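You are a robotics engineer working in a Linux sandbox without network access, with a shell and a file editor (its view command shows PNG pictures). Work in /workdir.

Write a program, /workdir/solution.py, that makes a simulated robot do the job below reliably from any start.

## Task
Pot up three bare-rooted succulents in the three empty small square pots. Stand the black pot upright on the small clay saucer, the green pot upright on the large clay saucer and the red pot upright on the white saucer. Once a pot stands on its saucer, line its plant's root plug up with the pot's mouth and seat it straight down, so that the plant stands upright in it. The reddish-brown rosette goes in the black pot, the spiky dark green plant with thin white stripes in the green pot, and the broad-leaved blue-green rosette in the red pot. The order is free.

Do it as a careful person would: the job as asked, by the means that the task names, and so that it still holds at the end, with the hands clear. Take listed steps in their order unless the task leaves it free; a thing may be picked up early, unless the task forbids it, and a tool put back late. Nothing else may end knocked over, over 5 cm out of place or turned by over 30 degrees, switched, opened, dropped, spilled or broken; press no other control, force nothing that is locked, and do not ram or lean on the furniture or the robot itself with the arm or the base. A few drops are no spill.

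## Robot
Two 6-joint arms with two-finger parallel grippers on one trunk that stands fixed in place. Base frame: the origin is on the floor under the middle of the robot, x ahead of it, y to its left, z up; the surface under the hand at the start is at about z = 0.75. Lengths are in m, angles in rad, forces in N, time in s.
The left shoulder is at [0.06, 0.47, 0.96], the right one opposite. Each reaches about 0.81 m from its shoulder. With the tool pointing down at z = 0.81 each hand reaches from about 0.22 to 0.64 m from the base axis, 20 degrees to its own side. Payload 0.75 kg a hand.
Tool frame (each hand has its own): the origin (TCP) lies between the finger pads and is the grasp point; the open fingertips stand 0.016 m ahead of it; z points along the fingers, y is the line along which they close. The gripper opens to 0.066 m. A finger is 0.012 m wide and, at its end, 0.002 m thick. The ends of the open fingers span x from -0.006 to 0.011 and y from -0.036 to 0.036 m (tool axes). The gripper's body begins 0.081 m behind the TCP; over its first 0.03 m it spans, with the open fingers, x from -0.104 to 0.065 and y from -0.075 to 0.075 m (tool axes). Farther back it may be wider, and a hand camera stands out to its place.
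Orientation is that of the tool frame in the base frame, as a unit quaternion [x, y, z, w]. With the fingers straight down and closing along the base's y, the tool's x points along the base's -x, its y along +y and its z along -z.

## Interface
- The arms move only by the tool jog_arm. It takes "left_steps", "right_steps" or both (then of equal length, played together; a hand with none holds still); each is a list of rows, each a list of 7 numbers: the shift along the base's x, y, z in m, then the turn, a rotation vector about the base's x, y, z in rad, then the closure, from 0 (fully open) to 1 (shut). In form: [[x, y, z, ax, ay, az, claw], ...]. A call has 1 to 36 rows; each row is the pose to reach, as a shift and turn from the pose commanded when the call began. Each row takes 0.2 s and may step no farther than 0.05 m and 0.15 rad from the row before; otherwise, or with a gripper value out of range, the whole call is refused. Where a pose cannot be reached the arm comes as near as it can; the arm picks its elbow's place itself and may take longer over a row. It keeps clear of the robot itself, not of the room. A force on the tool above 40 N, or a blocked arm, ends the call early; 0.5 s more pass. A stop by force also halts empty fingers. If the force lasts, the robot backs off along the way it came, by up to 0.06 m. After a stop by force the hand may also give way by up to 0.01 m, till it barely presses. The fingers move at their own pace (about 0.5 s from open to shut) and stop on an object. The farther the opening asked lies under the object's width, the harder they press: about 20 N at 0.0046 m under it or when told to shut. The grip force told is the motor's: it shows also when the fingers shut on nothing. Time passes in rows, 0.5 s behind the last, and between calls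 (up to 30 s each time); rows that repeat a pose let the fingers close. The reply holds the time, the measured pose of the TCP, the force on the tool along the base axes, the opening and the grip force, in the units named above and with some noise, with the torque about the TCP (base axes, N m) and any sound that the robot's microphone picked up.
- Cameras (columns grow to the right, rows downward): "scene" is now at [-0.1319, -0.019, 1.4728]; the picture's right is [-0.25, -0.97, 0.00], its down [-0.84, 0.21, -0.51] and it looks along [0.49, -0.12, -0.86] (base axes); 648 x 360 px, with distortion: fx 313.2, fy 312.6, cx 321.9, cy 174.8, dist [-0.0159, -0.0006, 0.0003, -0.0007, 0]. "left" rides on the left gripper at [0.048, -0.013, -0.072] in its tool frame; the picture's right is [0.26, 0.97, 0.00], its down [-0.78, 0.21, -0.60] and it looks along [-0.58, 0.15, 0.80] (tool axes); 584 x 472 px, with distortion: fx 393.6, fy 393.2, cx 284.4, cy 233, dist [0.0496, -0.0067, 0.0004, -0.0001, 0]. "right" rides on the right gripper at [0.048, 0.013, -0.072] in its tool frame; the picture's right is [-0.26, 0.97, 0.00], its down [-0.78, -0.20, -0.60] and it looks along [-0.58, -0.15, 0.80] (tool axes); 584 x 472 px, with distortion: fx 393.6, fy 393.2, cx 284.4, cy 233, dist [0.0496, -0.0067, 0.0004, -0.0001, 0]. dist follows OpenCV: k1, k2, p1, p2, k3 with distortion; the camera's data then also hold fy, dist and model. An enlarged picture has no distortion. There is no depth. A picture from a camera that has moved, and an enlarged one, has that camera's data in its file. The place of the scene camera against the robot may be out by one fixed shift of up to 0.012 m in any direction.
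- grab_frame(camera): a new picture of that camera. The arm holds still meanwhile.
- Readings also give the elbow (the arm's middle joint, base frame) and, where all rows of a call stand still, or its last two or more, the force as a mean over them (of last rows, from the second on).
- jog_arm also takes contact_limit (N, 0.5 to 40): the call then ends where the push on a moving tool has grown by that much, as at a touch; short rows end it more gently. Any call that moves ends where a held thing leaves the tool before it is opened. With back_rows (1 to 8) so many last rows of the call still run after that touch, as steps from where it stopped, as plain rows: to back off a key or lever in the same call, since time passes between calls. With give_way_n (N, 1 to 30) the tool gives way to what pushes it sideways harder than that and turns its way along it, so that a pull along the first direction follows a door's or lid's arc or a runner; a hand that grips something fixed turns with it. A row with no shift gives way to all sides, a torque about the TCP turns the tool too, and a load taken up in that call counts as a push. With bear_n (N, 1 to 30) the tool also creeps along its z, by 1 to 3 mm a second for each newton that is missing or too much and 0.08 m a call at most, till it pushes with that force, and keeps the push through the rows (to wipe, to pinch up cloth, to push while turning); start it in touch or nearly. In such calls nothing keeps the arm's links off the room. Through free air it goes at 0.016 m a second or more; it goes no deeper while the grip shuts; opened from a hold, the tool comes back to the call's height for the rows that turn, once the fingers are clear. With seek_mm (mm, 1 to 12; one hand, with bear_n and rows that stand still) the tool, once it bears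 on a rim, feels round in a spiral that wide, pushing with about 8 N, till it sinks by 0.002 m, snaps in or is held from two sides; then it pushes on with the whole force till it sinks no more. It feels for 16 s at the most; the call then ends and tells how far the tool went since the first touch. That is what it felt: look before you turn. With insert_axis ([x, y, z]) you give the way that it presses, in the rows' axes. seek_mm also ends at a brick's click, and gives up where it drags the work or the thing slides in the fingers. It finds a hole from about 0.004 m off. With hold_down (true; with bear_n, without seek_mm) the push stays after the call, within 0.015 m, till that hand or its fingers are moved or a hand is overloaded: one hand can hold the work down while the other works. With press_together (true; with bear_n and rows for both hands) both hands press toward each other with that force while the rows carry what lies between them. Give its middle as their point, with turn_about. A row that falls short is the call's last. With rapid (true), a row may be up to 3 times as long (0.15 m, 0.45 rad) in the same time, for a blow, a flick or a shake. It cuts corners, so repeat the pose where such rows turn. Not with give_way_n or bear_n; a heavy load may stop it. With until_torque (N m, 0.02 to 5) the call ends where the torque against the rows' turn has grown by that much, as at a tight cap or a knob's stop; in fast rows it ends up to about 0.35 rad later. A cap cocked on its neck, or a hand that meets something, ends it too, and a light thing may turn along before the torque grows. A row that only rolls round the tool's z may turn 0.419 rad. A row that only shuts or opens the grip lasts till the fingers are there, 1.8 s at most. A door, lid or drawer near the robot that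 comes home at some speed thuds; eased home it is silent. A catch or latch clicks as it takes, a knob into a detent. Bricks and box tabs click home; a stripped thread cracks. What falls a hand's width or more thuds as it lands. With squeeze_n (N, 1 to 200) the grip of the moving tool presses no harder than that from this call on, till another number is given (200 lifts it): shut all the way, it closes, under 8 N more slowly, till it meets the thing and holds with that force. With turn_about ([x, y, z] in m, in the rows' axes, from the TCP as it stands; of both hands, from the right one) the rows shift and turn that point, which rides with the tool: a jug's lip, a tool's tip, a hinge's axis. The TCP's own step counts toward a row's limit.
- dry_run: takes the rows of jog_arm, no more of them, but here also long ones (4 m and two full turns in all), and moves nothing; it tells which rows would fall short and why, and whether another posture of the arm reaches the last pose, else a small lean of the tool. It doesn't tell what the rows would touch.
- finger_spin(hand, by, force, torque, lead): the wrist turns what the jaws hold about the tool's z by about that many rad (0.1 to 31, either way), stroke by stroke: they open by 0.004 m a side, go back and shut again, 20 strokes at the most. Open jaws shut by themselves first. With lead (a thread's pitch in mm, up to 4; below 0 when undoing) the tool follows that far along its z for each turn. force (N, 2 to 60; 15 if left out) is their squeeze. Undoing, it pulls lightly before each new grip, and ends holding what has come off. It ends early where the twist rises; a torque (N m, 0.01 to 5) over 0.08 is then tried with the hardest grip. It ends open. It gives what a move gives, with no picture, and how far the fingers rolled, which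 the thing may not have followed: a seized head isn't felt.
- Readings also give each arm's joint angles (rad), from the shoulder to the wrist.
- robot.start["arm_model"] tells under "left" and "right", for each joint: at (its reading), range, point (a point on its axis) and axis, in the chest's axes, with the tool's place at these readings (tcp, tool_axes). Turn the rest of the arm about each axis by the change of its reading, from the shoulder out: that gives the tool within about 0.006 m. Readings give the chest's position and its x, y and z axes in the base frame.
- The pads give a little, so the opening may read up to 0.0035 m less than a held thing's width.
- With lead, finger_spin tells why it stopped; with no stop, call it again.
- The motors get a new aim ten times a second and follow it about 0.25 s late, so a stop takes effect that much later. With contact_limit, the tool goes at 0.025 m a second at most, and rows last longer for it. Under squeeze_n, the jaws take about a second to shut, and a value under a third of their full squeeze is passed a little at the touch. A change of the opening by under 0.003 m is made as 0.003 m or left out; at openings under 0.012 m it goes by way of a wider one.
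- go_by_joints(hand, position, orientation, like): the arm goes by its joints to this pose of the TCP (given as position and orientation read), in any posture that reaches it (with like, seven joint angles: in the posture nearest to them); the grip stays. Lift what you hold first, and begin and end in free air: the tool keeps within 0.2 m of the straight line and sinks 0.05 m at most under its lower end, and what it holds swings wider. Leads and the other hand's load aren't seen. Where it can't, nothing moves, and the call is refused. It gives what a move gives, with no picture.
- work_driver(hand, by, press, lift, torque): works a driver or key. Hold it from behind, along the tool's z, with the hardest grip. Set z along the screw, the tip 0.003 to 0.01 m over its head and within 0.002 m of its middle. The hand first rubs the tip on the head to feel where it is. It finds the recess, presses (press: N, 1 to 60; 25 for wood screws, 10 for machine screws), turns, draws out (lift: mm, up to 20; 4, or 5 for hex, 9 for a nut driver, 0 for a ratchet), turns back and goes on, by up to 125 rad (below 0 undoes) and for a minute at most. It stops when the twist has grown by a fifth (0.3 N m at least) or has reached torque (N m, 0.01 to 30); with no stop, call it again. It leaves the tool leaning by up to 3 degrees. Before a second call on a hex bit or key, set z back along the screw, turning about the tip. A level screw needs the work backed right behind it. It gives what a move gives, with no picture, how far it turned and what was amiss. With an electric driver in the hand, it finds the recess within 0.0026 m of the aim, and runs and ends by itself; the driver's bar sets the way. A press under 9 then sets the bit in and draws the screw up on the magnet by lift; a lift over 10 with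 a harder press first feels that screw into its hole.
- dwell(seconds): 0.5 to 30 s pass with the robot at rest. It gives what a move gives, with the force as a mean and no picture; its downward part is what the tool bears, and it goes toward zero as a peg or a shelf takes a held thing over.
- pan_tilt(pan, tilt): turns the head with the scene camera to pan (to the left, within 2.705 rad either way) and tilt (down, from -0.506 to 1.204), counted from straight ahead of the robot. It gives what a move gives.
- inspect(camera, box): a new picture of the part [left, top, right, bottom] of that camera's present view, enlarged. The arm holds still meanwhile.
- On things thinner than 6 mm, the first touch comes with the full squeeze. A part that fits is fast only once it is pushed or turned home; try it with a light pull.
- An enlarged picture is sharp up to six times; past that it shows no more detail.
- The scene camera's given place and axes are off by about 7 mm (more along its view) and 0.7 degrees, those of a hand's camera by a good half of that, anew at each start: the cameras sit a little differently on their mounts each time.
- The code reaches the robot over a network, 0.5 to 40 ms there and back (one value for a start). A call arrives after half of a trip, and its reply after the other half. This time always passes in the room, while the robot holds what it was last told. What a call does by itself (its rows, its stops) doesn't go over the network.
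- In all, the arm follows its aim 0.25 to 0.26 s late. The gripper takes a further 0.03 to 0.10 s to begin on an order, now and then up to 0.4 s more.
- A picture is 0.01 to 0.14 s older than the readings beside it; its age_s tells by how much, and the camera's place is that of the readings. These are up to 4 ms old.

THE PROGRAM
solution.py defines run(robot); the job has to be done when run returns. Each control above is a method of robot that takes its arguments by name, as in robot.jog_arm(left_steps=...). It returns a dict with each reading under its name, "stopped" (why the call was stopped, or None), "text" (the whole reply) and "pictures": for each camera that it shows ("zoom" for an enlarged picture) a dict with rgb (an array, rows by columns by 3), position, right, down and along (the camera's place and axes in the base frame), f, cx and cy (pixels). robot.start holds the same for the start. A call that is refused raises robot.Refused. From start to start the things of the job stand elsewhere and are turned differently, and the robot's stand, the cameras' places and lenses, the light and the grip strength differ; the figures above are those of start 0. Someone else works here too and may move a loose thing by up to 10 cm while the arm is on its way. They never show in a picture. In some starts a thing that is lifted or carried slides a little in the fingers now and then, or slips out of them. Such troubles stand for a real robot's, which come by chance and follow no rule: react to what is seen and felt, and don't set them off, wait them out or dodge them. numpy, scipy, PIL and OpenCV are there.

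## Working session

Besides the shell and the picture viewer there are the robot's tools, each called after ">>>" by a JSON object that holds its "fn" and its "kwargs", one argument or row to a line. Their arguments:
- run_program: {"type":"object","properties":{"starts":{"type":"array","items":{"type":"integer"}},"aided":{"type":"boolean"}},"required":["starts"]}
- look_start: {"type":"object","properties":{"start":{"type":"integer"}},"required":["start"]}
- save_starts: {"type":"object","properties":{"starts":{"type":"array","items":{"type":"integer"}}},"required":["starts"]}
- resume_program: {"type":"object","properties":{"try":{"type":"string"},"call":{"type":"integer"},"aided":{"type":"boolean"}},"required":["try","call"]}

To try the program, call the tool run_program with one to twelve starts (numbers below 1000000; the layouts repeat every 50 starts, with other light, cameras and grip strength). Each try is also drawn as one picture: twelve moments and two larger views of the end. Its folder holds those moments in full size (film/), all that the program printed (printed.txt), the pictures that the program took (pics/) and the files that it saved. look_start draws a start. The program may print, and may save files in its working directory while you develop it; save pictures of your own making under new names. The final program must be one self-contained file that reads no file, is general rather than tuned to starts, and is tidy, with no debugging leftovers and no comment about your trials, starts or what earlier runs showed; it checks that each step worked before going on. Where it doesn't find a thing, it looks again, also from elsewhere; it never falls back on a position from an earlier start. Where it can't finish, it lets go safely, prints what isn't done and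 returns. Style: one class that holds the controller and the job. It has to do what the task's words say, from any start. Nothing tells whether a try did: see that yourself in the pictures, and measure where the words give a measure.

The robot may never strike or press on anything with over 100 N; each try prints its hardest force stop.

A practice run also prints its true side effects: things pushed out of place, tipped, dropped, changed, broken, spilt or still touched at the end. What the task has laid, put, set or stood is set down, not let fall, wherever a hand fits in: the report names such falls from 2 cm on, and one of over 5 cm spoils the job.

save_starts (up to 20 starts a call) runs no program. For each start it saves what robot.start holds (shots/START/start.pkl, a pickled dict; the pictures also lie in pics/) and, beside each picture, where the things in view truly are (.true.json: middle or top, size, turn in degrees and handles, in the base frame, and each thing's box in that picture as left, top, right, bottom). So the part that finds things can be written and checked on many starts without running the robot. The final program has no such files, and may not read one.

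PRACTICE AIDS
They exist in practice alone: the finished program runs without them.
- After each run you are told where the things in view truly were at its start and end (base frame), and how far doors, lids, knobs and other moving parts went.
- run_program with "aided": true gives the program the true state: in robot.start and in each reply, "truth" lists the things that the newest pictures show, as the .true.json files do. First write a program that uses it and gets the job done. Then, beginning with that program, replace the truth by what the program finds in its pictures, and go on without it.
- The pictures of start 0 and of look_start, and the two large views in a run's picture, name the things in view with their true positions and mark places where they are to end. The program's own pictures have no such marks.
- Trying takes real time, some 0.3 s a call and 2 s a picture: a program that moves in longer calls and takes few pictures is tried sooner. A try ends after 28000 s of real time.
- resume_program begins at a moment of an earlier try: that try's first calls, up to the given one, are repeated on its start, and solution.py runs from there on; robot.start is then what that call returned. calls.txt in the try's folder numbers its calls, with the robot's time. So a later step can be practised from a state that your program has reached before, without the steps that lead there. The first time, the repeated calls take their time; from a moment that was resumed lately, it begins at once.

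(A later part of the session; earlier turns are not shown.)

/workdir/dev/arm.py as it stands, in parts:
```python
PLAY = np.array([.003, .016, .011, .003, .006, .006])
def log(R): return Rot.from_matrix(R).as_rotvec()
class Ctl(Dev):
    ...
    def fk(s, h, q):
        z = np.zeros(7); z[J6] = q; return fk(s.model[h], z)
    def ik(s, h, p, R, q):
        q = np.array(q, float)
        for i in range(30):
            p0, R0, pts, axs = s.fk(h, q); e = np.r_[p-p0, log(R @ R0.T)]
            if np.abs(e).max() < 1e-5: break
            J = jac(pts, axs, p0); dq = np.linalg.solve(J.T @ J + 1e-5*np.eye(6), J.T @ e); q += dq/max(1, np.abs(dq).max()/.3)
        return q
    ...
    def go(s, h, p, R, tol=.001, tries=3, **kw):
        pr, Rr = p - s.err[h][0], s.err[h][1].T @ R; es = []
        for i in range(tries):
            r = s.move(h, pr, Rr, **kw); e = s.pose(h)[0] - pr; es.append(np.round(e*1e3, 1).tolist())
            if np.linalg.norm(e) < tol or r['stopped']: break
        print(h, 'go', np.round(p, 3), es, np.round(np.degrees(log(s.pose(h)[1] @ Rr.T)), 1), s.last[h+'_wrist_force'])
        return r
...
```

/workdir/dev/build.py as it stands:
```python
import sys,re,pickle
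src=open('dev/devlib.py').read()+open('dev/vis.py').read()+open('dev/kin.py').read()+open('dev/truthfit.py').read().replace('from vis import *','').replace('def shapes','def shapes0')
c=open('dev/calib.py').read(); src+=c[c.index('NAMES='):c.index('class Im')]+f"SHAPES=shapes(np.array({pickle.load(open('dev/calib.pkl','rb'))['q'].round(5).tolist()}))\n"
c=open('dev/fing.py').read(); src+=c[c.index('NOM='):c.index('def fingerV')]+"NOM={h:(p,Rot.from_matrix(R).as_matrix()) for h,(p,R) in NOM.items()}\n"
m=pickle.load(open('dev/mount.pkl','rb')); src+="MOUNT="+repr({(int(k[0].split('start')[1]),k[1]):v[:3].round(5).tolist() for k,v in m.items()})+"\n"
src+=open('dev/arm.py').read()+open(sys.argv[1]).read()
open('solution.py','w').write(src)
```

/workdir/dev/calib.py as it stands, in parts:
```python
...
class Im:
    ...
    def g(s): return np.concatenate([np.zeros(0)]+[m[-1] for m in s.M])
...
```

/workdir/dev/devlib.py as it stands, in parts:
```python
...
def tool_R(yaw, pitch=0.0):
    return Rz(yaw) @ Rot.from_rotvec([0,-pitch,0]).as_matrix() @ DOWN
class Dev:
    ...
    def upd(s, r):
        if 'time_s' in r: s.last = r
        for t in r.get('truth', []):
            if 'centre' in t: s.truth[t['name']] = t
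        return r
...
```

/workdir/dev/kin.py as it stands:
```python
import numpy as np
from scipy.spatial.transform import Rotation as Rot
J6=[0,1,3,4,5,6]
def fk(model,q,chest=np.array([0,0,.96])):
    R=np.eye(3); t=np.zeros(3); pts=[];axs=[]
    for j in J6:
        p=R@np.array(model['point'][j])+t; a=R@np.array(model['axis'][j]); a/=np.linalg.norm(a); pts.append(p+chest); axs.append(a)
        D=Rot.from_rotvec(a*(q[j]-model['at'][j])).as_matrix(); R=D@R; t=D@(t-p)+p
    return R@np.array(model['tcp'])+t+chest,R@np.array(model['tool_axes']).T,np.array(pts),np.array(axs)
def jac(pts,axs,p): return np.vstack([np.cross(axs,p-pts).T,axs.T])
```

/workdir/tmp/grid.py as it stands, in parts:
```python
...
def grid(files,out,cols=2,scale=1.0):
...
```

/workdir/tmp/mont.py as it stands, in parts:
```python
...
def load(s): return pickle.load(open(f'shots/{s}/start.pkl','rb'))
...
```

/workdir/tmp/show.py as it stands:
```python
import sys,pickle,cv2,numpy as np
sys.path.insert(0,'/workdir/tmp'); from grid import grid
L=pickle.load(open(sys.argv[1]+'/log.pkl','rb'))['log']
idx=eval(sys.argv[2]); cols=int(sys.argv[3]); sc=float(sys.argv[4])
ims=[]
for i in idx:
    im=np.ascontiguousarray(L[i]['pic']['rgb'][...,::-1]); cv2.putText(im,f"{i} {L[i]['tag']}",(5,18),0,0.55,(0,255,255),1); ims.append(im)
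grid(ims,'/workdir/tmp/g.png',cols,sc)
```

View /workdir/tmp/g.png

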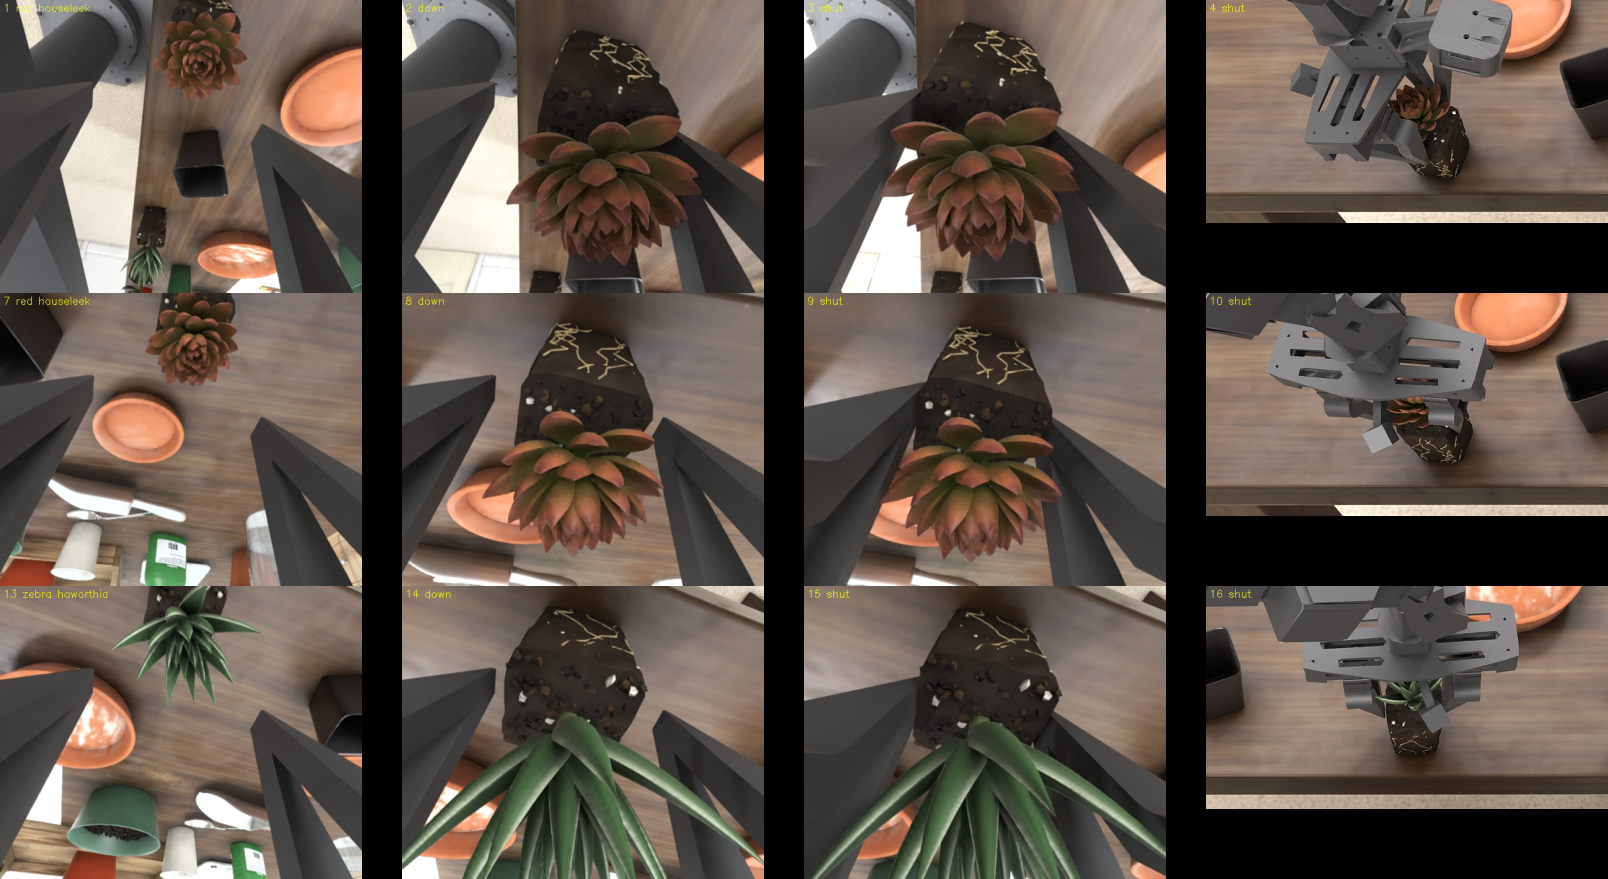

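```bash
cd /workdir; python3 tmp/show.py runs/009_start3 "[17,19,20,21,22,25,26,31,32,33,34,35]" 4 0.62; cat runs/009_start3/printed.txt | cut -c1-230
```

```text
left go [0.33 0.44 1.03] [[-1.0, 1.0, 6.9]] [-1.2  0.3 -0. ] [13.8, -3.3, 4.3]
right go [ 0.33 -0.44  1.03] [[-1.8, -0.4, 1.7]] [ 0.5  0.5 -0.1] [12.0, 3.5, 5.0]
== red houseleek 0 -94.99999999999999 {'name': 'red houseleek', 'centre': [0.312, 0.316, 0.793], 'size': [0.052, 0.055, 0.086], 'yaw': 85.0, 'tilt': 0, 'foot_top_z': [0.75, 0.836]}
left go [0.31  0.315 0.9  ] [[-7.1, 3.1, 0.0]] [ 0.9  1.8 -0.3] [1.2, 0.2, 6.7]
   look 177 231 [0.2 6.7 2.4] [-0.2  1.8  0.5]
left go [0.31  0.315 0.885] [[-2.5, 0.9, 0.3], [-1.9, 0.3, -1.0], [5.9, -3.1, 4.5]] [-0.5 -1.   0.1] [-10.3, 7.9, 0.8]
left go [0.31  0.315 0.802] [[-6.9, 3.5, 0.5]] [ 0.4  0.8 -0.5] [0.0, 1.4, 7.2]
{'name': 'red houseleek', 'centre': [0.312, 0.316, 0.793], 'size': [0.052, 0.055, 0.086], 'yaw': 85.0, 'tilt': 0, 'foot_top_z': [0.75, 0.836]}
left grip 1 width 0.0477 force 5.8 None
{'name': 'red houseleek', 'centre': [0.305, 0.317, 0.793], 'size': [0.052, 0.055, 0.086], 'yaw': 83.0, 'tilt': 1, 'foot_top_z': [0.75, 0.837]}
left go [0.31  0.315 0.82 ] [[-1.1, 0.4, 1.3]] [ 0.2  0.4 -0.2] [-2.3, 0.0, -12.4]
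{'name': 'red houseleek', 'centre': [0.31, 0.315, 0.812], 'size': [0.052, 0.055, 0.086], 'yaw': 83.0, 'tilt': 1, 'foot_top_z': [0.769, 0.856]} 0.0477
left go [0.31  0.315 0.802] [[1.0, -0.9, -0.1]] [-0.4 -0.3  0.2] [3.3, -2.7, 10.5]
left grip 0 width 0.0656 force 0.0 None
left go [0.31  0.315 0.91 ] [[2.9, -1.3, -0.8]] [-0.3 -0.2  0.3] [0.9, -2.1, -10.1]
{'name': 'red houseleek', 'centre': [0.312, 0.314, 0.793], 'size': [0.052, 0.055, 0.086], 'yaw': 84.0, 'tilt': 0, 'foot_top_z': [0.75, 0.836]}
== red houseleek 1 -5.999999999999945 {'name': 'red houseleek', 'centre': [0.312, 0.314, 0.793], 'size': [0.052, 0.055, 0.086], 'yaw': 84.0, 'tilt': 0, 'foot_top_z': [0.75, 0.836]}
left go [0.31  0.313 0.9  ] [[-1.8, -1.9, -1.9]] [-0.8 -1.  -0.9] [-7.8, 7.7, -1.2]
   look 128 131 [-1.8  3.5  1.4] [0.7 1.6 0.2]
left go [0.31  0.313 0.885] [[-0.3, -2.2, -1.9], [0.5, 0.6, 0.6]] [0.1 0.  0.1] [-10.5, 7.2, -2.0]
left go [0.31  0.313 0.802] [[-2.8, -0.3, 1.2]] [-0.3  0.2 -0. ] [3.6, -0.7, 7.4]
{'name': 'red houseleek', 'centre': [0.312, 0.314, 0.793], 'size': [0.052, 0.055, 0.086], 'yaw': 84.0, 'tilt': 0, 'foot_top_z': [0.75, 0.836]}
left grip 1 width 0.045 force 4.8 None
{'name': 'red houseleek', 'centre': [0.312, 0.313, 0.793], 'size': [0.052, 0.055, 0.086], 'yaw': 83.0, 'tilt': 0, 'foot_top_z': [0.75, 0.836]}
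left go [0.31  0.313 0.82 ] [[1.1, -0.7, 4.7]] [-0.9 -0.6 -0.4] [-2.6, 0.6, -12.4]
{'name': 'red houseleek', 'centre': [0.317, 0.312, 0.816], 'size': [0.052, 0.055, 0.086], 'yaw': 83.0, 'tilt': 1, 'foot_top_z': [0.772, 0.86]} 0.0448
left go [0.31  0.313 0.802] [[-2.1, 1.8, -1.1]] [0.1 0.3 0.2] [-1.5, 3.5, 11.0]
left grip 0 width 0.0656 force 0.1 None
left go [0.31  0.313 0.91 ] [[5.6, -0.6, 2.6]] [ 0.4 -0.8  0.6] [-0.3, -1.1, -10.1]
{'name': 'red houseleek', 'centre': [0.314, 0.315, 0.793], 'size': [0.052, 0.055, 0.086], 'yaw': 83.0, 'tilt': 0, 'foot_top_z': [0.75, 0.836]}
left go [0.33 0.44 1.03] [[6.3, 1.1, -4.5]] [0.3 1.2 0.8] [-10.6, 0.4, -7.5]
== zebra haworthia 0 4.000000000000005 {'name': 'zebra haworthia', 'centre': [0.305, 0.013, 0.803], 'size': [0.063, 0.061, 0.106], 'yaw': -176.0, 'tilt': 0, 'foot_top_z': [0.75, 0.856]}
left go [0.307 0.013 0.9  ] [[-3.2, 0.2, -4.7]] [ 0.1 -1.8  0.6] [-9.6, 20.4, -1.8]
   look 96 96 [-1.8  3.1 -3.8] [ 1.1 -0.   0.8]
left go [0.307 0.013 0.885] [[-2.0, -1.0, -0.5], [0.2, -0.4, -0.3]] [ 0.  -0.2 -0.3] [-5.5, 9.4, -0.5]
left go [0.307 0.013 0.802] [[-0.2, 3.9, -4.6]] [-0.1 -0.1 -0. ] [-2.1, 2.0, 5.7]
{'name': 'zebra haworthia', 'centre': [0.305, 0.013, 0.803], 'size': [0.063, 0.061, 0.106], 'yaw': -176.0, 'tilt': 0, 'foot_top_z': [0.75, 0.856]}
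left grip 1 width 0.0443 force 5.5 None
{'name': 'zebra haworthia', 'centre': [0.306, 0.018, 0.803], 'size': [0.063, 0.061, 0.106], 'yaw': -176.0, 'tilt': 0, 'foot_top_z': [0.75, 0.857]}
left go [0.307 0.013 0.82 ] [[-1.3, 0.7, -6.3]] [0.9 0.4 0.4] [-0.8, 2.7, -9.5]
{'name': 'zebra haworthia', 'centre': [0.304, 0.014, 0.821], 'size': [0.063, 0.061, 0.106], 'yaw': -176.0, 'tilt': 4, 'foot_top_z': [0.765, 0.876]} 0.0418
left go [0.307 0.013 0.802] [[0.0, -1.4, 3.3]] [-0.1 -0.2 -0.2] [1.8, -5.0, 5.9]
left grip 0 width 0.0658 force 0.0 None
left go [0.307 0.013 0.91 ] [[0.1, -1.0, 1.8]] [-0.3 -0.2 -0.1] [-1.9, 1.1, -9.8]
{'name': 'zebra haworthia', 'centre': [0.306, 0.025, 0.803], 'size': [0.063, 0.061, 0.106], 'yaw': 179.0, 'tilt': 0, 'foot_top_z': [0.75, 0.856]}
== zebra haworthia 1 -90.99999999999996 {'name': 'zebra haworthia', 'centre': [0.306, 0.025, 0.803], 'size': [0.063, 0.061, 0.106], 'yaw': 179.0, 'tilt': 0, 'foot_top_z': [0.75, 0.856]}
left go [0.308 0.024 0.9  ] [[0.6, -0.5, -0.3]] [ 0.4  2.3 -0.4] [-0.6, 0.1, 3.5]
   look 183 221 [0.5 6.4 2. ] [0.7 1.6 0.8]
left go [0.308 0.024 0.885] [[0.8, -0.1, 4.0], [-0.2, -0.3, -0.1]] [-0.3 -0.   0.2] [3.3, -5.7, 6.3]
STOP stopped in row 10 (left hand): the force on the tool passed its limit at 40 N (the readings are from after the stop); the commanded pose is now the measured one
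left go [0.308 0.024 0.802] [[-9.2, -24.7, 66.1]] [-6.6 -0.6  0.4] [-2.8, 3.1, 0.2]
{'name': 'zebra haworthia', 'centre': [0.301, 0.011, 0.807], 'size': [0.063, 0.061, 0.106], 'yaw': -178.0, 'tilt': 15, 'foot_top_z': [0.745, 0.869]}
left grip 1 width 0.0598 force 4.8 None
{'name': 'zebra haworthia', 'centre': [0.303, 0.011, 0.807], 'size': [0.063, 0.061, 0.106], 'yaw': -178.0, 'tilt': 15, 'foot_top_z': [0.745, 0.868]}
left go [0.308 0.024 0.82 ] [[-6.0, -24.3, 47.8]] [-5.8 -2.7  0.5] [-14.0, 8.0, 34.6]
{'name': 'zebra haworthia', 'centre': [0.308, 0.012, 0.807], 'size': [0.063, 0.061, 0.106], 'yaw': -178.0, 'tilt': 16, 'foot_top_z': [0.744, 0.869]} 0.06
STOP stopped in row 5 (left hand): the force on the tool passed its limit at 40 N (the readings are from after the stop); the commanded pose is now the measured one
left go [0.308 0.024 0.802] [[-6.5, -29.1, 65.8]] [-7.2 -2.9  0.9] [-2.5, 2.6, 0.6]
left grip 0 width 0.0658 force 0.1 None
left go [0.308 0.024 0.91 ] [[11.6, 12.1, -25.6]] [ 3.4 -0.4 -0.1] [-1.9, 2.6, -8.6]
{'name': 'zebra haworthia', 'centre': [0.318, 0.027, 0.803], 'size': [0.063, 0.061, 0.106], 'yaw': 176.0, 'tilt': 0, 'foot_top_z': [0.75, 0.856]}
left go [0.33 0.44 1.03] [[3.1, -1.9, 6.8]] [ 1.4 -0.  -0.5] [1.1, -1.6, -9.7]
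== blue echeveria 0 113.0 {'name': 'blue echeveria', 'centre': [0.304, -0.179, 0.797], 'size': [0.07, 0.056, 0.094], 'yaw': -67.0, 'tilt': 0, 'foot_top_z': [0.75, 0.844]}
right go [ 0.307 -0.175  0.9  ] [[0.6, 1.2, -1.4]] [-0.1  0.8  0.6] [-8.8, -9.7, 0.0]
   look 81 96 [ 3.2 -6.6 -2.9] [-0.4  1.1 -0.2]
right go [ 0.307 -0.175  0.885] [[-2.6, -1.7, -0.7], [-0.0, 0.4, 0.0]] [-0.1 -0.   0.1] [-8.6, -9.9, 0.2]
right go [ 0.307 -0.175  0.802] [[-0.0, 0.2, 1.8]] [ 0.  -0.   0.2] [1.0, 2.1, 5.7]
{'name': 'blue echeveria', 'centre': [0.315, -0.25, 0.797], 'size': [0.07, 0.056, 0.094], 'yaw': -58.0, 'tilt': 0, 'foot_top_z': [0.75, 0.844]}
right grip 1 width 0.0 force 16.3 None
{'name': 'blue echeveria', 'centre': [0.315, -0.25, 0.797], 'size': [0.07, 0.056, 0.094], 'yaw': -58.0, 'tilt': 0, 'foot_top_z': [0.75, 0.844]}
right go [ 0.307 -0.175  0.82 ] [[-4.3, -4.4, -4.0]] [-1.1  1.2 -0.1] [-0.2, -0.5, -10.1]
{'name': 'blue echeveria', 'centre': [0.315, -0.25, 0.797], 'size': [0.07, 0.056, 0.094], 'yaw': -58.0, 'tilt': 0, 'foot_top_z': [0.75, 0.844]} 0.0
right go [ 0.307 -0.175  0.802] [[-0.3, -0.9, 0.6]] [-0.  -0.1 -0.2] [-0.6, -1.3, 6.5]
right grip 0 width 0.0659 force 0.1 None
right go [ 0.307 -0.175  0.91 ] [[1.2, 1.8, -0.2]] [-0.   0.1  0.1] [0.5, -1.0, -9.1]
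{'name': 'blue echeveria', 'centre': [0.315, -0.25, 0.797], 'size': [0.07, 0.056, 0.094], 'yaw': -58.0, 'tilt': 0, 'foot_top_z': [0.75, 0.844]}
== blue echeveria 1 31.999999999999993 {'name': 'blue echeveria', 'centre': [0.315, -0.25, 0.797], 'size': [0.07, 0.056, 0.094], 'yaw': -58.0, 'tilt': 0, 'foot_top_z': [0.75, 0.844]}
right go [ 0.317 -0.246  0.9  ] [[0.6, 3.5, 4.7]] [ 1.9 -1.6  0.7] [8.7, 9.8, -3.0]
   look 152 182 [-2.2 -4.2 -1.6] [-0.9  0.5 -0.3]
right go [ 0.317 -0.246  0.885] [[1.0, 0.4, 2.0], [0.5, -0.9, 0.5], [-0.6, -0.7, -1.9]] [-0.4  0.   0.2] [-2.6, -4.2, 3.5]
right go [ 0.317 -0.246  0.802] [[3.8, 2.5, 13.2]] [ 1.4 -1.5 -0.1] [-3.4, -5.0, 31.6]
{'name': 'blue echeveria', 'centre': [0.327, -0.233, 0.799], 'size': [0.07, 0.056, 0.094], 'yaw': -68.0, 'tilt': 27, 'foot_top_z': [0.741, 0.857]}
right grip 1 width 0.0659 force 6.3 None
{'name': 'blue echeveria', 'centre': [0.327, -0.232, 0.799], 'size': [0.07, 0.056, 0.094], 'yaw': -68.0, 'tilt': 27, 'foot_top_z': [0.741, 0.857]}
right go [ 0.317 -0.246  0.82 ] [[-3.2, -0.2, -4.8]] [-0.2  0.4  0.4] [-2.5, -2.5, -7.3]
{'name': 'blue echeveria', 'centre': [0.321, -0.234, 0.8], 'size': [0.07, 0.056, 0.094], 'yaw': -59.0, 'tilt': 28, 'foot_top_z': [0.739, 0.861]} 0.0659
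STOP stopped in row 3 (right hand): the held thing left the tool; the commanded pose is now the measured one
right go [ 0.317 -0.246  0.802] [[-5.3, -4.0, -12.3]] [-1.5  1.6  0.1] [-4.8, -3.9, -1.3]
right grip 0 width 0.0658 force 0.0 None
right go [ 0.317 -0.246  0.91 ] [[3.5, 2.8, -5.2]] [-0.8  0.  -0.4] [0.3, 1.5, -10.6]
{'name': 'blue echeveria', 'centre': [0.767, -0.05, 0.027], 'size': [0.07, 0.056, 0.094], 'yaw': -98.0, 'tilt': 85, 'foot_top_z': [-0.019, 0.073]}
right go [ 0.33 -0.44  1.03] [[1.0, 2.2, 3.2]] [-0.1 -0.4 -0.5] [-0.4, 0.8, -8.7]
```

View /workdir/tmp/g.png

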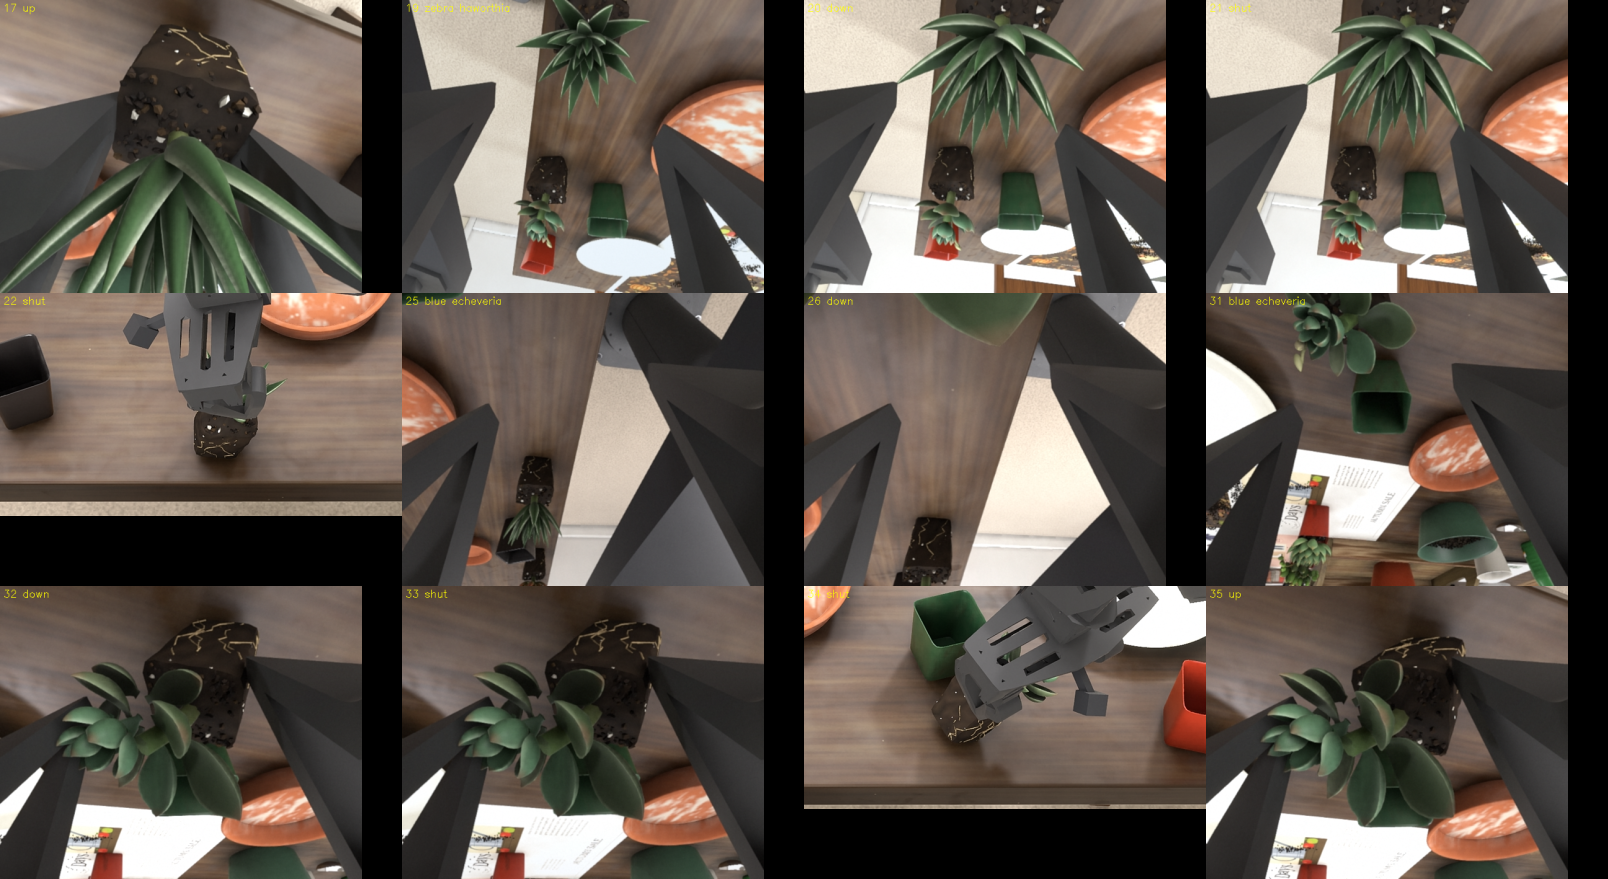

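```bash
cd /workdir; python3 - <<'E'
import pickle,numpy as np
s=pickle.load(open('shots/0/start.pkl','rb'))
for h in ('left','right'):
    print(h,s['arm_model'][h])
E
cat > dev/e6.py <<'E'
def run(robot):
    d = Ctl(robot); out = []
    poses = [((.30, .32, .86), 0., .3), ((.40, .15, .86), -.5, .3), ((.50, .0, .88), -.7, .45)]
    for h, sg in (('left', 1), ('right', -1)): d.go(h, np.array([0.33, 0.44*sg, 1.03]), tool_R(-0.1*sg), tries=1)
    for h, sg in (('left', 1), ('right', -1)):
        for p, yaw, pitch in poses:
            p = np.array(p)*[1, sg, 1] + [0, 0, .06]; d.go(h, p, tool_R(yaw*sg, pitch), tries=1)
            qc = d.ik(h, *d.cmd[h], d.q(h)); seq = np.r_[np.arange(0, 2.01, .2), 2, 2, np.arange(2, -2.01, -.2)[1:], -2, np.arange(-2, 2.01, .2)[1:]]
            for a in seq:
                q = qc + a*PLAY*[2, 1, 1, 2, 1.5, 1.5]; pp, RR, *_ = d.fk(h, q); pc, Rc = d.cmd[h]
                r = d.upd(robot.jog_arm(**{h+'_steps': [[*map(float, pp-pc), *map(float, log(RR@Rc.T)), 0.]]})); d.cmd[h] = (pp, RR)
                out.append((h, tuple(p), q, d.q(h), r['time_s'], r[h+'_wrist_force']))
        d.go(h, np.array([0.33, 0.44*sg, 1.03]), tool_R(-0.1*sg), tries=1)
    pickle.dump(out, open('hyst.pkl', 'wb'))
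E
python3 dev/build.py dev/e6.py
```

```text
left {'at': [0.94928, 0.50213, 0.0, 1.09851, 0.00157, 1.55456, 0.94684], 'range': [[-3.05433, 3.05433], [-1.81514, 1.22173], [0.0, 0.0], [0.03491, 3.10669], [-3.05433, 3.05433], [-1.8326, 2.19911], [-3.05433, 3.05433]], 'point': [[0.06, 0.47, -0.048], [0.06, 0.47, 0.0], [0.06, 0.47, 0.0], [0.1745, 0.3102, 0.2343], [0.2909, 0.1477, 0.2284], [0.3491, 0.0664, 0.2254], [0.3481, 0.0675, 0.1206]], 'axis': [[0.0, 0.0, -1.0], [0.813, 0.5823, 0.0], [0.0, 0.0, 0.0], [0.813, 0.5823, 0.0], [-0.582, 0.8126, 0.0298], [0.813, 0.5823, -0.0015], [0.0092, -0.0102, 0.9999]], 'slides': [False, False, False, False, False, False, False], 'tcp': [0.3473, 0.0684, 0.0256], 'tool_axes': [[-1.0, 0.0016, 0.0084], [0.0017, 0.9999, 0.0102], [-0.0084, 0.0102, -0.9999]]}
right {'at': [0.36128, 0.09268, 0.0, 1.52699, 0.00122, 1.531, 0.35814], 'range': [[-3.05433, 3.05433], [-1.81514, 1.22173], [0.0, 0.0], [0.03491, 3.10669], [-3.05433, 3.05433], [-1.8326, 2.19911], [-3.05433, 3.05433]], 'point': [[0.06, -0.47, -0.0481], [0.06, -0.47, 0.0], [0.06, -0.47, 0.0], [0.1414, -0.4392, 0.2932], [0.3283, -0.3686, 0.2834], [0.4217, -0.3333, 0.2785], [0.4208, -0.3336, 0.1738]], 'axis': [[0.0, 0.0, 1.0], [-0.3534, 0.9355, 0.0], [0.0, 0.0, 0.0], [-0.3534, 0.9355, 0.0], [0.9344, 0.353, -0.0489], [-0.3533, 0.9355, 0.0012], [-0.009, -0.0022, -1.0]], 'slides': [False, False, False, False, False, False, False], 'tcp': [0.42, -0.3338, 0.0788], 'tool_axes': [[-1.0, -0.0022, 0.0082], [-0.0022, 1.0, -0.0021], [-0.0082, -0.0022, -1.0]]}
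```

>>> {"fn": "run_program", "kwargs": {
  "starts": [1,2]
}}

```text
start 1: the program ran to its end; ended at 283 s after 334 calls; force stops 0; side effects: none; picture: runs/010_start1/film.png
truly, at the start (base frame, m): red houseleek nursery pot middle [0.435, 0.073, 0.779], turned 113.0 degrees; pot saucer top [0.491, 0.184, 0.758], turned -14.0 degrees; zebra haworthia nursery pot middle [0.347, -0.112, 0.779], turned -100.0 degrees; clay saucer top [0.51, -0.05, 0.758], turned -90.0 degrees; blue echeveria nursery pot middle [0.417, -0.448, 0.779], turned -150.0 degrees; saucer top [0.521, -0.243, 0.754], turned 94.0 degrees; red houseleek middle [0.5, 0.337, 0.793], turned 133.0 degrees; pot spare top [0.435, 0.073, 0.753], turned 113.0 degrees; zebra haworthia middle [0.352, 0.04, 0.803], turned -104.0 degrees; pot spare top [0.347, -0.112, 0.753], turned -100.0 degrees; blue echeveria middle [0.354, -0.256, 0.797], turned 18.0 degrees; pot red top [0.417, -0.448, 0.753], turned -150.0 degrees; plant saucer middle [0.491, 0.184, 0.76], turned -14.0 degrees; clay saucer middle [0.51, -0.05, 0.764], turned -90.0 degrees; white saucer middle [0.521, -0.243, 0.761], turned 94.0 degrees; metal scoop middle [0.645, 0.25, 0.771], turned 82.0 degrees
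truly, at the end (base frame, m): red houseleek nursery pot middle [0.435, 0.073, 0.779], turned 113.0 degrees; pot saucer top [0.491, 0.184, 0.758], turned -14.0 degrees; zebra haworthia nursery pot middle [0.347, -0.112, 0.779], turned -100.0 degrees; clay saucer top [0.51, -0.05, 0.758], turned -90.0 degrees; blue echeveria nursery pot middle [0.417, -0.448, 0.779], turned -150.0 degrees; saucer top [0.521, -0.243, 0.754], turned 94.0 degrees; red houseleek middle [0.5, 0.337, 0.793], turned 133.0 degrees; pot spare top [0.435, 0.073, 0.753], turned 113.0 degrees; zebra haworthia middle [0.352, 0.04, 0.803], turned -104.0 degrees; pot spare top [0.347, -0.112, 0.753], turned -100.0 degrees; blue echeveria middle [0.354, -0.256, 0.797], turned 18.0 degrees; pot red top [0.417, -0.448, 0.753], turned -150.0 degrees; white saucer middle [0.521, -0.243, 0.761], turned 94.0 degrees; plant saucer middle [0.491, 0.184, 0.76], turned -14.0 degrees; watering jug middle [0.685, 0.535, 0.822], turned 110.0 degrees
left go [0.33 0.44 1.03] [[-1.8, -0.3, 5.5]] [-1.1  0.4 -0. ] [12.6, -3.1, 1.9]
right go [ 0.33 -0.44  1.03] [[-1.6, -0.1, 0.5]] [ 0.3  0.2 -0.3] [11.7, 2.1, 3.9]
left go [0.3  0.32 0.92] [[-4.9, 3.0, 0.0]] [ 0.   0.2 -0.9] [2.9, 0.1, 8.7]
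left go [0.4  0.15 0.92] [[-1.4, -1.8, -9.2]] [ 0.   0.4 -0.4] [-11.1, 12.8, -1.7]
left go [0.5  0.   0.94] [[-0.7, 0.5, -7.5]] [0.3 0.3 0.5] [-21.6, 25.0, -5.6]
left go [0.33 0.44 1.03] [[-1.0, 2.8, 6.7]] [-0.1  0.5 -0.1] [10.1, -1.7, 0.7]
right go [ 0.3  -0.32  0.92] [[-3.2, -1.9, -1.2]] [ 0.1 -0.1  0.4] [1.3, -0.3, 6.5]
right go [ 0.4  -0.15  0.92] [[-1.4, -1.2, -7.8]] [-0.8  0.6  0.5] [-8.9, -10.3, -1.2]
right go [0.5  0.   0.94] [[-1.9, -0.1, -6.2]] [-0.2  0.5 -0. ] [-17.0, -19.5, -3.1]
right go [ 0.33 -0.44  1.03] [[-0.1, -0.4, 6.7]] [ 0.5 -0.1  0.2] [10.8, 1.6, 1.2]

start 2: the program ran to its end; ended at 283 s after 334 calls; force stops 0; side effects: none; picture: runs/010_start2/film.png
truly, at the start (base frame, m): red houseleek nursery pot middle [0.307, 0.126, 0.779], turned 152.0 degrees; pot saucer top [0.449, 0.098, 0.758], turned 60.0 degrees; zebra haworthia nursery pot middle [0.3, -0.112, 0.779], turned 56.0 degrees; clay saucer top [0.485, -0.087, 0.758], turned 29.0 degrees; blue echeveria nursery pot middle [0.333, -0.41, 0.779], turned 18.0 degrees; saucer top [0.519, -0.352, 0.754], turned -160.0 degrees; red houseleek middle [0.293, 0.235, 0.793], turned -174.0 degrees; pot spare top [0.307, 0.126, 0.753], turned 152.0 degrees; zebra haworthia middle [0.308, -0.011, 0.803], turned -70.0 degrees; pot spare top [0.3, -0.112, 0.753], turned 56.0 degrees; blue echeveria middle [0.305, -0.272, 0.797], turned -84.0 degrees; pot red top [0.333, -0.41, 0.753], turned 18.0 degrees; plant saucer middle [0.449, 0.098, 0.76], turned 60.0 degrees; white saucer middle [0.519, -0.352, 0.761], turned -160.0 degrees; clay saucer middle [0.485, -0.087, 0.764], turned 29.0 degrees
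truly, at the end (base frame, m): red houseleek nursery pot middle [0.307, 0.126, 0.779], turned 152.0 degrees; pot saucer top [0.449, 0.098, 0.758], turned 60.0 degrees; zebra haworthia nursery pot middle [0.3, -0.112, 0.779], turned 56.0 degrees; clay saucer top [0.485, -0.087, 0.758], turned 29.0 degrees; blue echeveria nursery pot middle [0.333, -0.41, 0.779], turned 18.0 degrees; saucer top [0.519, -0.352, 0.754], turned -160.0 degrees; red houseleek middle [0.293, 0.235, 0.793], turned -174.0 degrees; pot spare top [0.307, 0.126, 0.753], turned 152.0 degrees; zebra haworthia middle [0.308, -0.011, 0.803], turned -70.0 degrees; pot spare top [0.3, -0.112, 0.753], turned 56.0 degrees; blue echeveria middle [0.305, -0.272, 0.797], turned -84.0 degrees; pot red top [0.333, -0.41, 0.753], turned 18.0 degrees; white saucer middle [0.519, -0.352, 0.761], turned -160.0 degrees; watering jug middle [0.635, 0.535, 0.822], turned 110.0 degrees; metal scoop middle [0.595, 0.25, 0.771], turned 82.0 degrees
left go [0.33 0.44 1.03] [[-0.9, 0.6, 3.6]] [-1.   0.4  0.1] [14.5, -2.1, 5.2]
right go [ 0.33 -0.44  1.03] [[-0.5, 1.0, -0.7]] [0.8 0.2 0. ] [13.8, 3.3, 5.8]
left go [0.3  0.32 0.92] [[-4.9, 1.5, 1.8]] [-0.3 -0.2 -1. ] [1.7, 0.2, 8.0]
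left go [0.4  0.15 0.92] [[-1.7, 2.0, -10.3]] [ 0.9  1.1 -0.2] [-12.2, 13.6, -2.1]
left go [0.5  0.   0.94] [[-2.6, -0.1, -7.3]] [0.2 0.8 0.5] [-18.9, 21.7, -3.4]
left go [0.33 0.44 1.03] [[0.6, 2.6, 6.1]] [ 0.   0.1 -0.2] [11.2, -2.5, 0.4]
right go [ 0.3  -0.32  0.92] [[-1.6, -1.3, -0.4]] [-0.3 -0.2  0.3] [1.2, -1.0, 7.6]
right go [ 0.4  -0.15  0.92] [[-0.7, 0.1, -4.3]] [-0.4  0.7  0.1] [-5.5, -5.1, 1.9]
right go [0.5  0.   0.94] [[0.5, -1.7, -7.4]] [-0.1  0.6 -0.3] [-20.2, -25.0, -5.7]
right go [ 0.33 -0.44  1.03] [[-1.3, -1.5, 5.3]] [ 0.1 -0.1  0.1] [6.6, 1.4, -1.7]
```

```bash
cd /workdir; python3 -c "import matplotlib; print(matplotlib.__version__)"; cat > tmp/plot.py <<'E'
import cv2,numpy as np
def plot(series,w=260,h=200,title='',lim=None):
    im=np.full((h,w,3),255,np.uint8); X=np.concatenate([s[0] for s in series]); Y=np.concatenate([s[1] for s in series])
    x0,x1,y0,y1=lim or (X.min(),X.max(),Y.min(),Y.max()); x1+=1e-9; y1+=1e-9
    f=lambda x,y:(int(10+(x-x0)/(x1-x0)*(w-20)),int(h-10-(y-y0)/(y1-y0)*(h-30)))
    cv2.line(im,f(x0,0),f(x1,0),(200,200,200)); cv2.line(im,f(0,y0),f(0,y1),(200,200,200))
    for k,s in enumerate(series):
        c=[(200,0,0),(0,150,0),(0,0,220),(0,150,200),(150,0,150),(90,90,90)][k%6]; P=[f(x,y) for x,y in zip(s[0],s[1])]
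        if len(s)<3:
            for a,b in zip(P,P[1:]): cv2.line(im,a,b,c,1,cv2.LINE_AA)
        for a in P: cv2.circle(im,a,1,c,-1)
    cv2.putText(im,f'{title} x {x0:.1f}..{x1:.1f} y {y0:.1f}..{y1:.1f}',(2,12),0,.36,(0,0,0)); return im
E
python3 - <<'E'
import sys; sys.path[:0]=['dev','tmp']
import pickle,numpy as np
from plot import plot; from grid import grid
ims=[]
for run in ('runs/010_start1','runs/010_start2'):
    D=pickle.load(open(run+'/hyst.pkl','rb'))
    for h in ('left','right'):
        keys=list(dict.fromkeys(d[1] for d in D if d[0]==h))
        for j in range(6):
            S=[]
            for k in keys:
                E=[d for d in D if d[0]==h and d[1]==k]; c=np.array([e[2][j] for e in E]); m=np.array([e[3][j] for e in E]); S.append(((c-c[0])*1e3,(c-m)*1e3))
            ims.append(plot(S,title=f'{h[0]}{j}'))
grid(ims,'tmp/g.png',6,1)
E
```

```text
Traceback (most recent call last):
  File "<string>", line 1, in <module>
    import matplotlib; print(matplotlib.__version__)
    ^^^^^^^^^^^^^^^^^
ModuleNotFoundError: No module named 'matplotlib'
```

View /workdir/tmp/g.png

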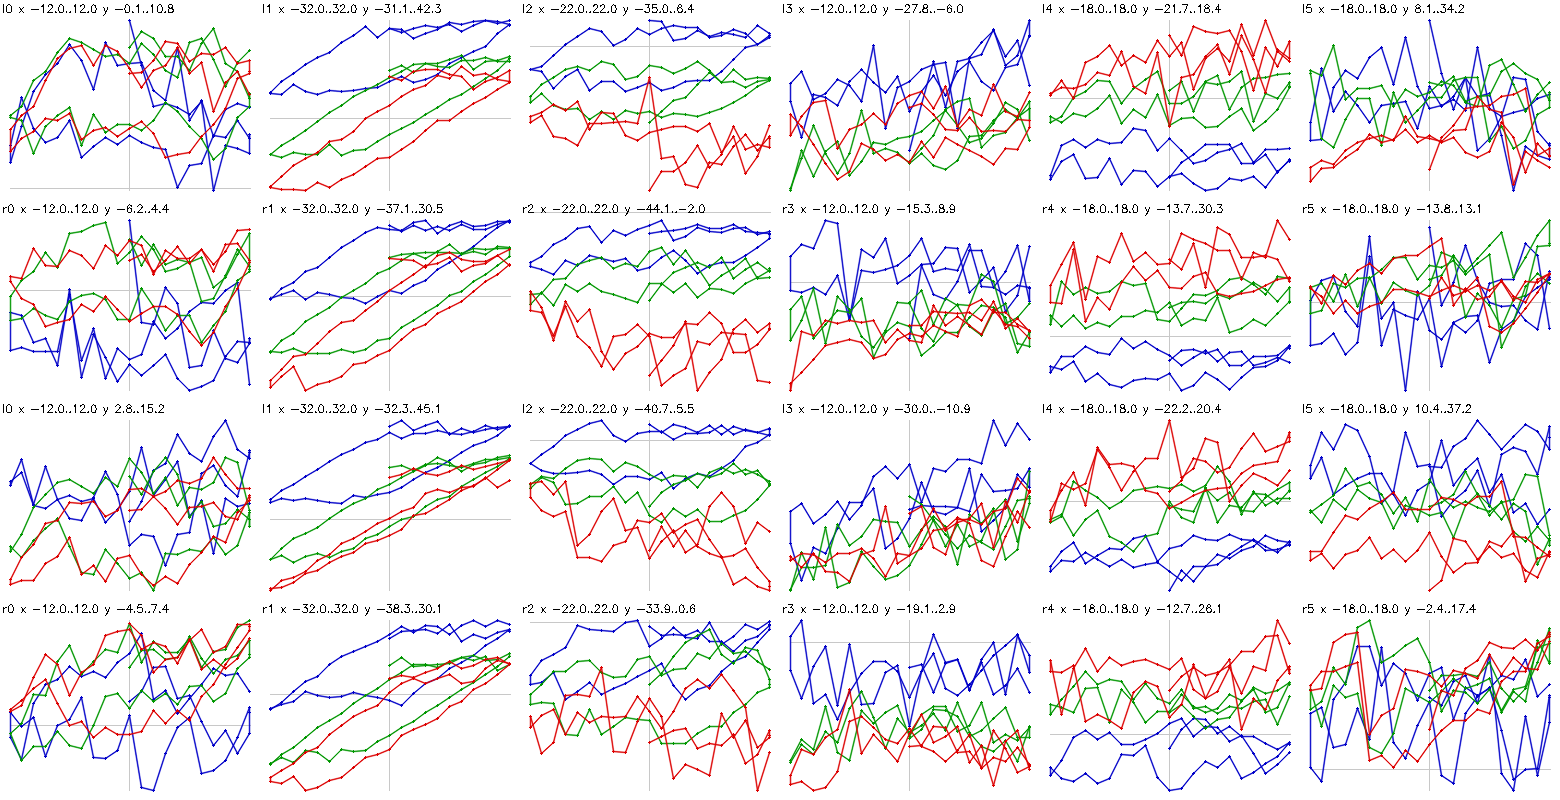

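```bash
cd /workdir; sed -i "s/out.append((h, tuple(p), q, d.q(h), r\['time_s'\], r\[h+'_wrist_force'\]))/out.append((h, tuple(p), q, d.q(h), {k: v for k, v in r.items() if k != 'pictures'}, d.cmd[h]))/; s/seq = np.r_\[.*$/seq = np.r_[0, 0, 0, 0, 0, np.arange(0, 2.01, .25), 2, 2, 2, np.arange(2, -4.01, -.25)[1:], -4, -4, np.arange(-4, 2.01, .25)[1:]]/; s/pickle.dump(out, /pickle.dump((out, d.model, {k: v for k, v in robot.start.items() if k != 'pictures'}), /" dev/e6.py; python3 dev/build.py dev/e6.py; cat dev/e6.py
```

```text
def run(robot):
    d = Ctl(robot); out = []
    poses = [((.30, .32, .86), 0., .3), ((.40, .15, .86), -.5, .3), ((.50, .0, .88), -.7, .45)]
    for h, sg in (('left', 1), ('right', -1)): d.go(h, np.array([0.33, 0.44*sg, 1.03]), tool_R(-0.1*sg), tries=1)
    for h, sg in (('left', 1), ('right', -1)):
        for p, yaw, pitch in poses:
            p = np.array(p)*[1, sg, 1] + [0, 0, .06]; d.go(h, p, tool_R(yaw*sg, pitch), tries=1)
            qc = d.ik(h, *d.cmd[h], d.q(h)); seq = np.r_[0, 0, 0, 0, 0, np.arange(0, 2.01, .25), 2, 2, 2, np.arange(2, -4.01, -.25)[1:], -4, -4, np.arange(-4, 2.01, .25)[1:]]
            for a in seq:
                q = qc + a*PLAY*[2, 1, 1, 2, 1.5, 1.5]; pp, RR, *_ = d.fk(h, q); pc, Rc = d.cmd[h]
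                r = d.upd(robot.jog_arm(**{h+'_steps': [[*map(float, pp-pc), *map(float, log(RR@Rc.T)), 0.]]})); d.cmd[h] = (pp, RR)
                out.append((h, tuple(p), q, d.q(h), {k: v for k, v in r.items() if k != 'pictures'}, d.cmd[h]))
        d.go(h, np.array([0.33, 0.44*sg, 1.03]), tool_R(-0.1*sg), tries=1)
    pickle.dump((out, d.model, {k: v for k, v in robot.start.items() if k != 'pictures'}), open('hyst.pkl', 'wb'))
```

>>> {"fn": "run_program", "kwargs": {
  "starts": [1]
}}

```text
start 1: the program ran to its end; ended at 340 s after 412 calls; force stops 0; side effects: none; picture: runs/011_start1/film.png
truly, at the start (base frame, m): red houseleek nursery pot middle [0.435, 0.073, 0.779], turned 113.0 degrees; pot saucer top [0.491, 0.184, 0.758], turned -14.0 degrees; zebra haworthia nursery pot middle [0.347, -0.112, 0.779], turned -100.0 degrees; clay saucer top [0.51, -0.05, 0.758], turned -90.0 degrees; blue echeveria nursery pot middle [0.417, -0.448, 0.779], turned -150.0 degrees; saucer top [0.521, -0.243, 0.754], turned 94.0 degrees; red houseleek middle [0.5, 0.337, 0.793], turned 133.0 degrees; pot spare top [0.435, 0.073, 0.753], turned 113.0 degrees; zebra haworthia middle [0.352, 0.04, 0.803], turned -104.0 degrees; pot spare top [0.347, -0.112, 0.753], turned -100.0 degrees; blue echeveria middle [0.354, -0.256, 0.797], turned 18.0 degrees; pot red top [0.417, -0.448, 0.753], turned -150.0 degrees; plant saucer middle [0.491, 0.184, 0.76], turned -14.0 degrees; clay saucer middle [0.51, -0.05, 0.764], turned -90.0 degrees; white saucer middle [0.521, -0.243, 0.761], turned 94.0 degrees; metal scoop middle [0.645, 0.25, 0.771], turned 82.0 degrees
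truly, at the end (base frame, m): red houseleek nursery pot middle [0.435, 0.073, 0.779], turned 113.0 degrees; pot saucer top [0.491, 0.184, 0.758], turned -14.0 degrees; zebra haworthia nursery pot middle [0.347, -0.112, 0.779], turned -100.0 degrees; clay saucer top [0.51, -0.05, 0.758], turned -90.0 degrees; blue echeveria nursery pot middle [0.417, -0.448, 0.779], turned -150.0 degrees; saucer top [0.521, -0.243, 0.754], turned 94.0 degrees; red houseleek middle [0.5, 0.337, 0.793], turned 133.0 degrees; pot spare top [0.435, 0.073, 0.753], turned 113.0 degrees; zebra haworthia middle [0.352, 0.04, 0.803], turned -104.0 degrees; pot spare top [0.347, -0.112, 0.753], turned -100.0 degrees; blue echeveria middle [0.354, -0.256, 0.797], turned 18.0 degrees; pot red top [0.417, -0.448, 0.753], turned -150.0 degrees; white saucer middle [0.521, -0.243, 0.761], turned 94.0 degrees; plant saucer middle [0.491, 0.184, 0.76], turned -14.0 degrees; watering jug middle [0.685, 0.535, 0.822], turned 110.0 degrees
left go [0.33 0.44 1.03] [[-1.8, -0.3, 5.5]] [-1.1  0.4 -0. ] [12.6, -3.1, 1.9]
right go [ 0.33 -0.44  1.03] [[-1.2, -0.6, 1.4]] [ 0.4  0.3 -0.1] [11.7, 2.1, 3.9]
left go [0.3  0.32 0.92] [[-5.4, 3.4, -0.4]] [ 0.   0.1 -0.8] [2.9, 0.1, 8.7]
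left go [0.4  0.15 0.92] [[-0.6, -1.0, -9.8]] [0.3 0.6 0.1] [-11.4, 12.7, -1.9]
left go [0.5  0.   0.94] [[0.0, -1.0, -7.0]] [ 0.3  0.2 -0.1] [-22.1, 24.2, -5.9]
left go [0.33 0.44 1.03] [[0.2, 1.7, 8.1]] [-0.1 -0.6 -0. ] [13.3, -2.6, 3.9]
right go [ 0.3  -0.32  0.92] [[-4.0, -0.8, -1.7]] [ 0.  -0.1  0.5] [1.5, -0.4, 7.3]
right go [ 0.4  -0.15  0.92] [[-1.3, -1.7, -6.9]] [-0.7  0.4 -0.2] [-9.6, -11.1, -1.2]
right go [0.5  0.   0.94] [[-0.4, -1.0, -7.6]] [-0.3  0.6  0.2] [-18.5, -21.0, -3.2]
right go [ 0.33 -0.44  1.03] [[-0.5, 0.2, 6.9]] [ 0.1 -0.2  0.2] [12.5, 2.2, 1.8]
```

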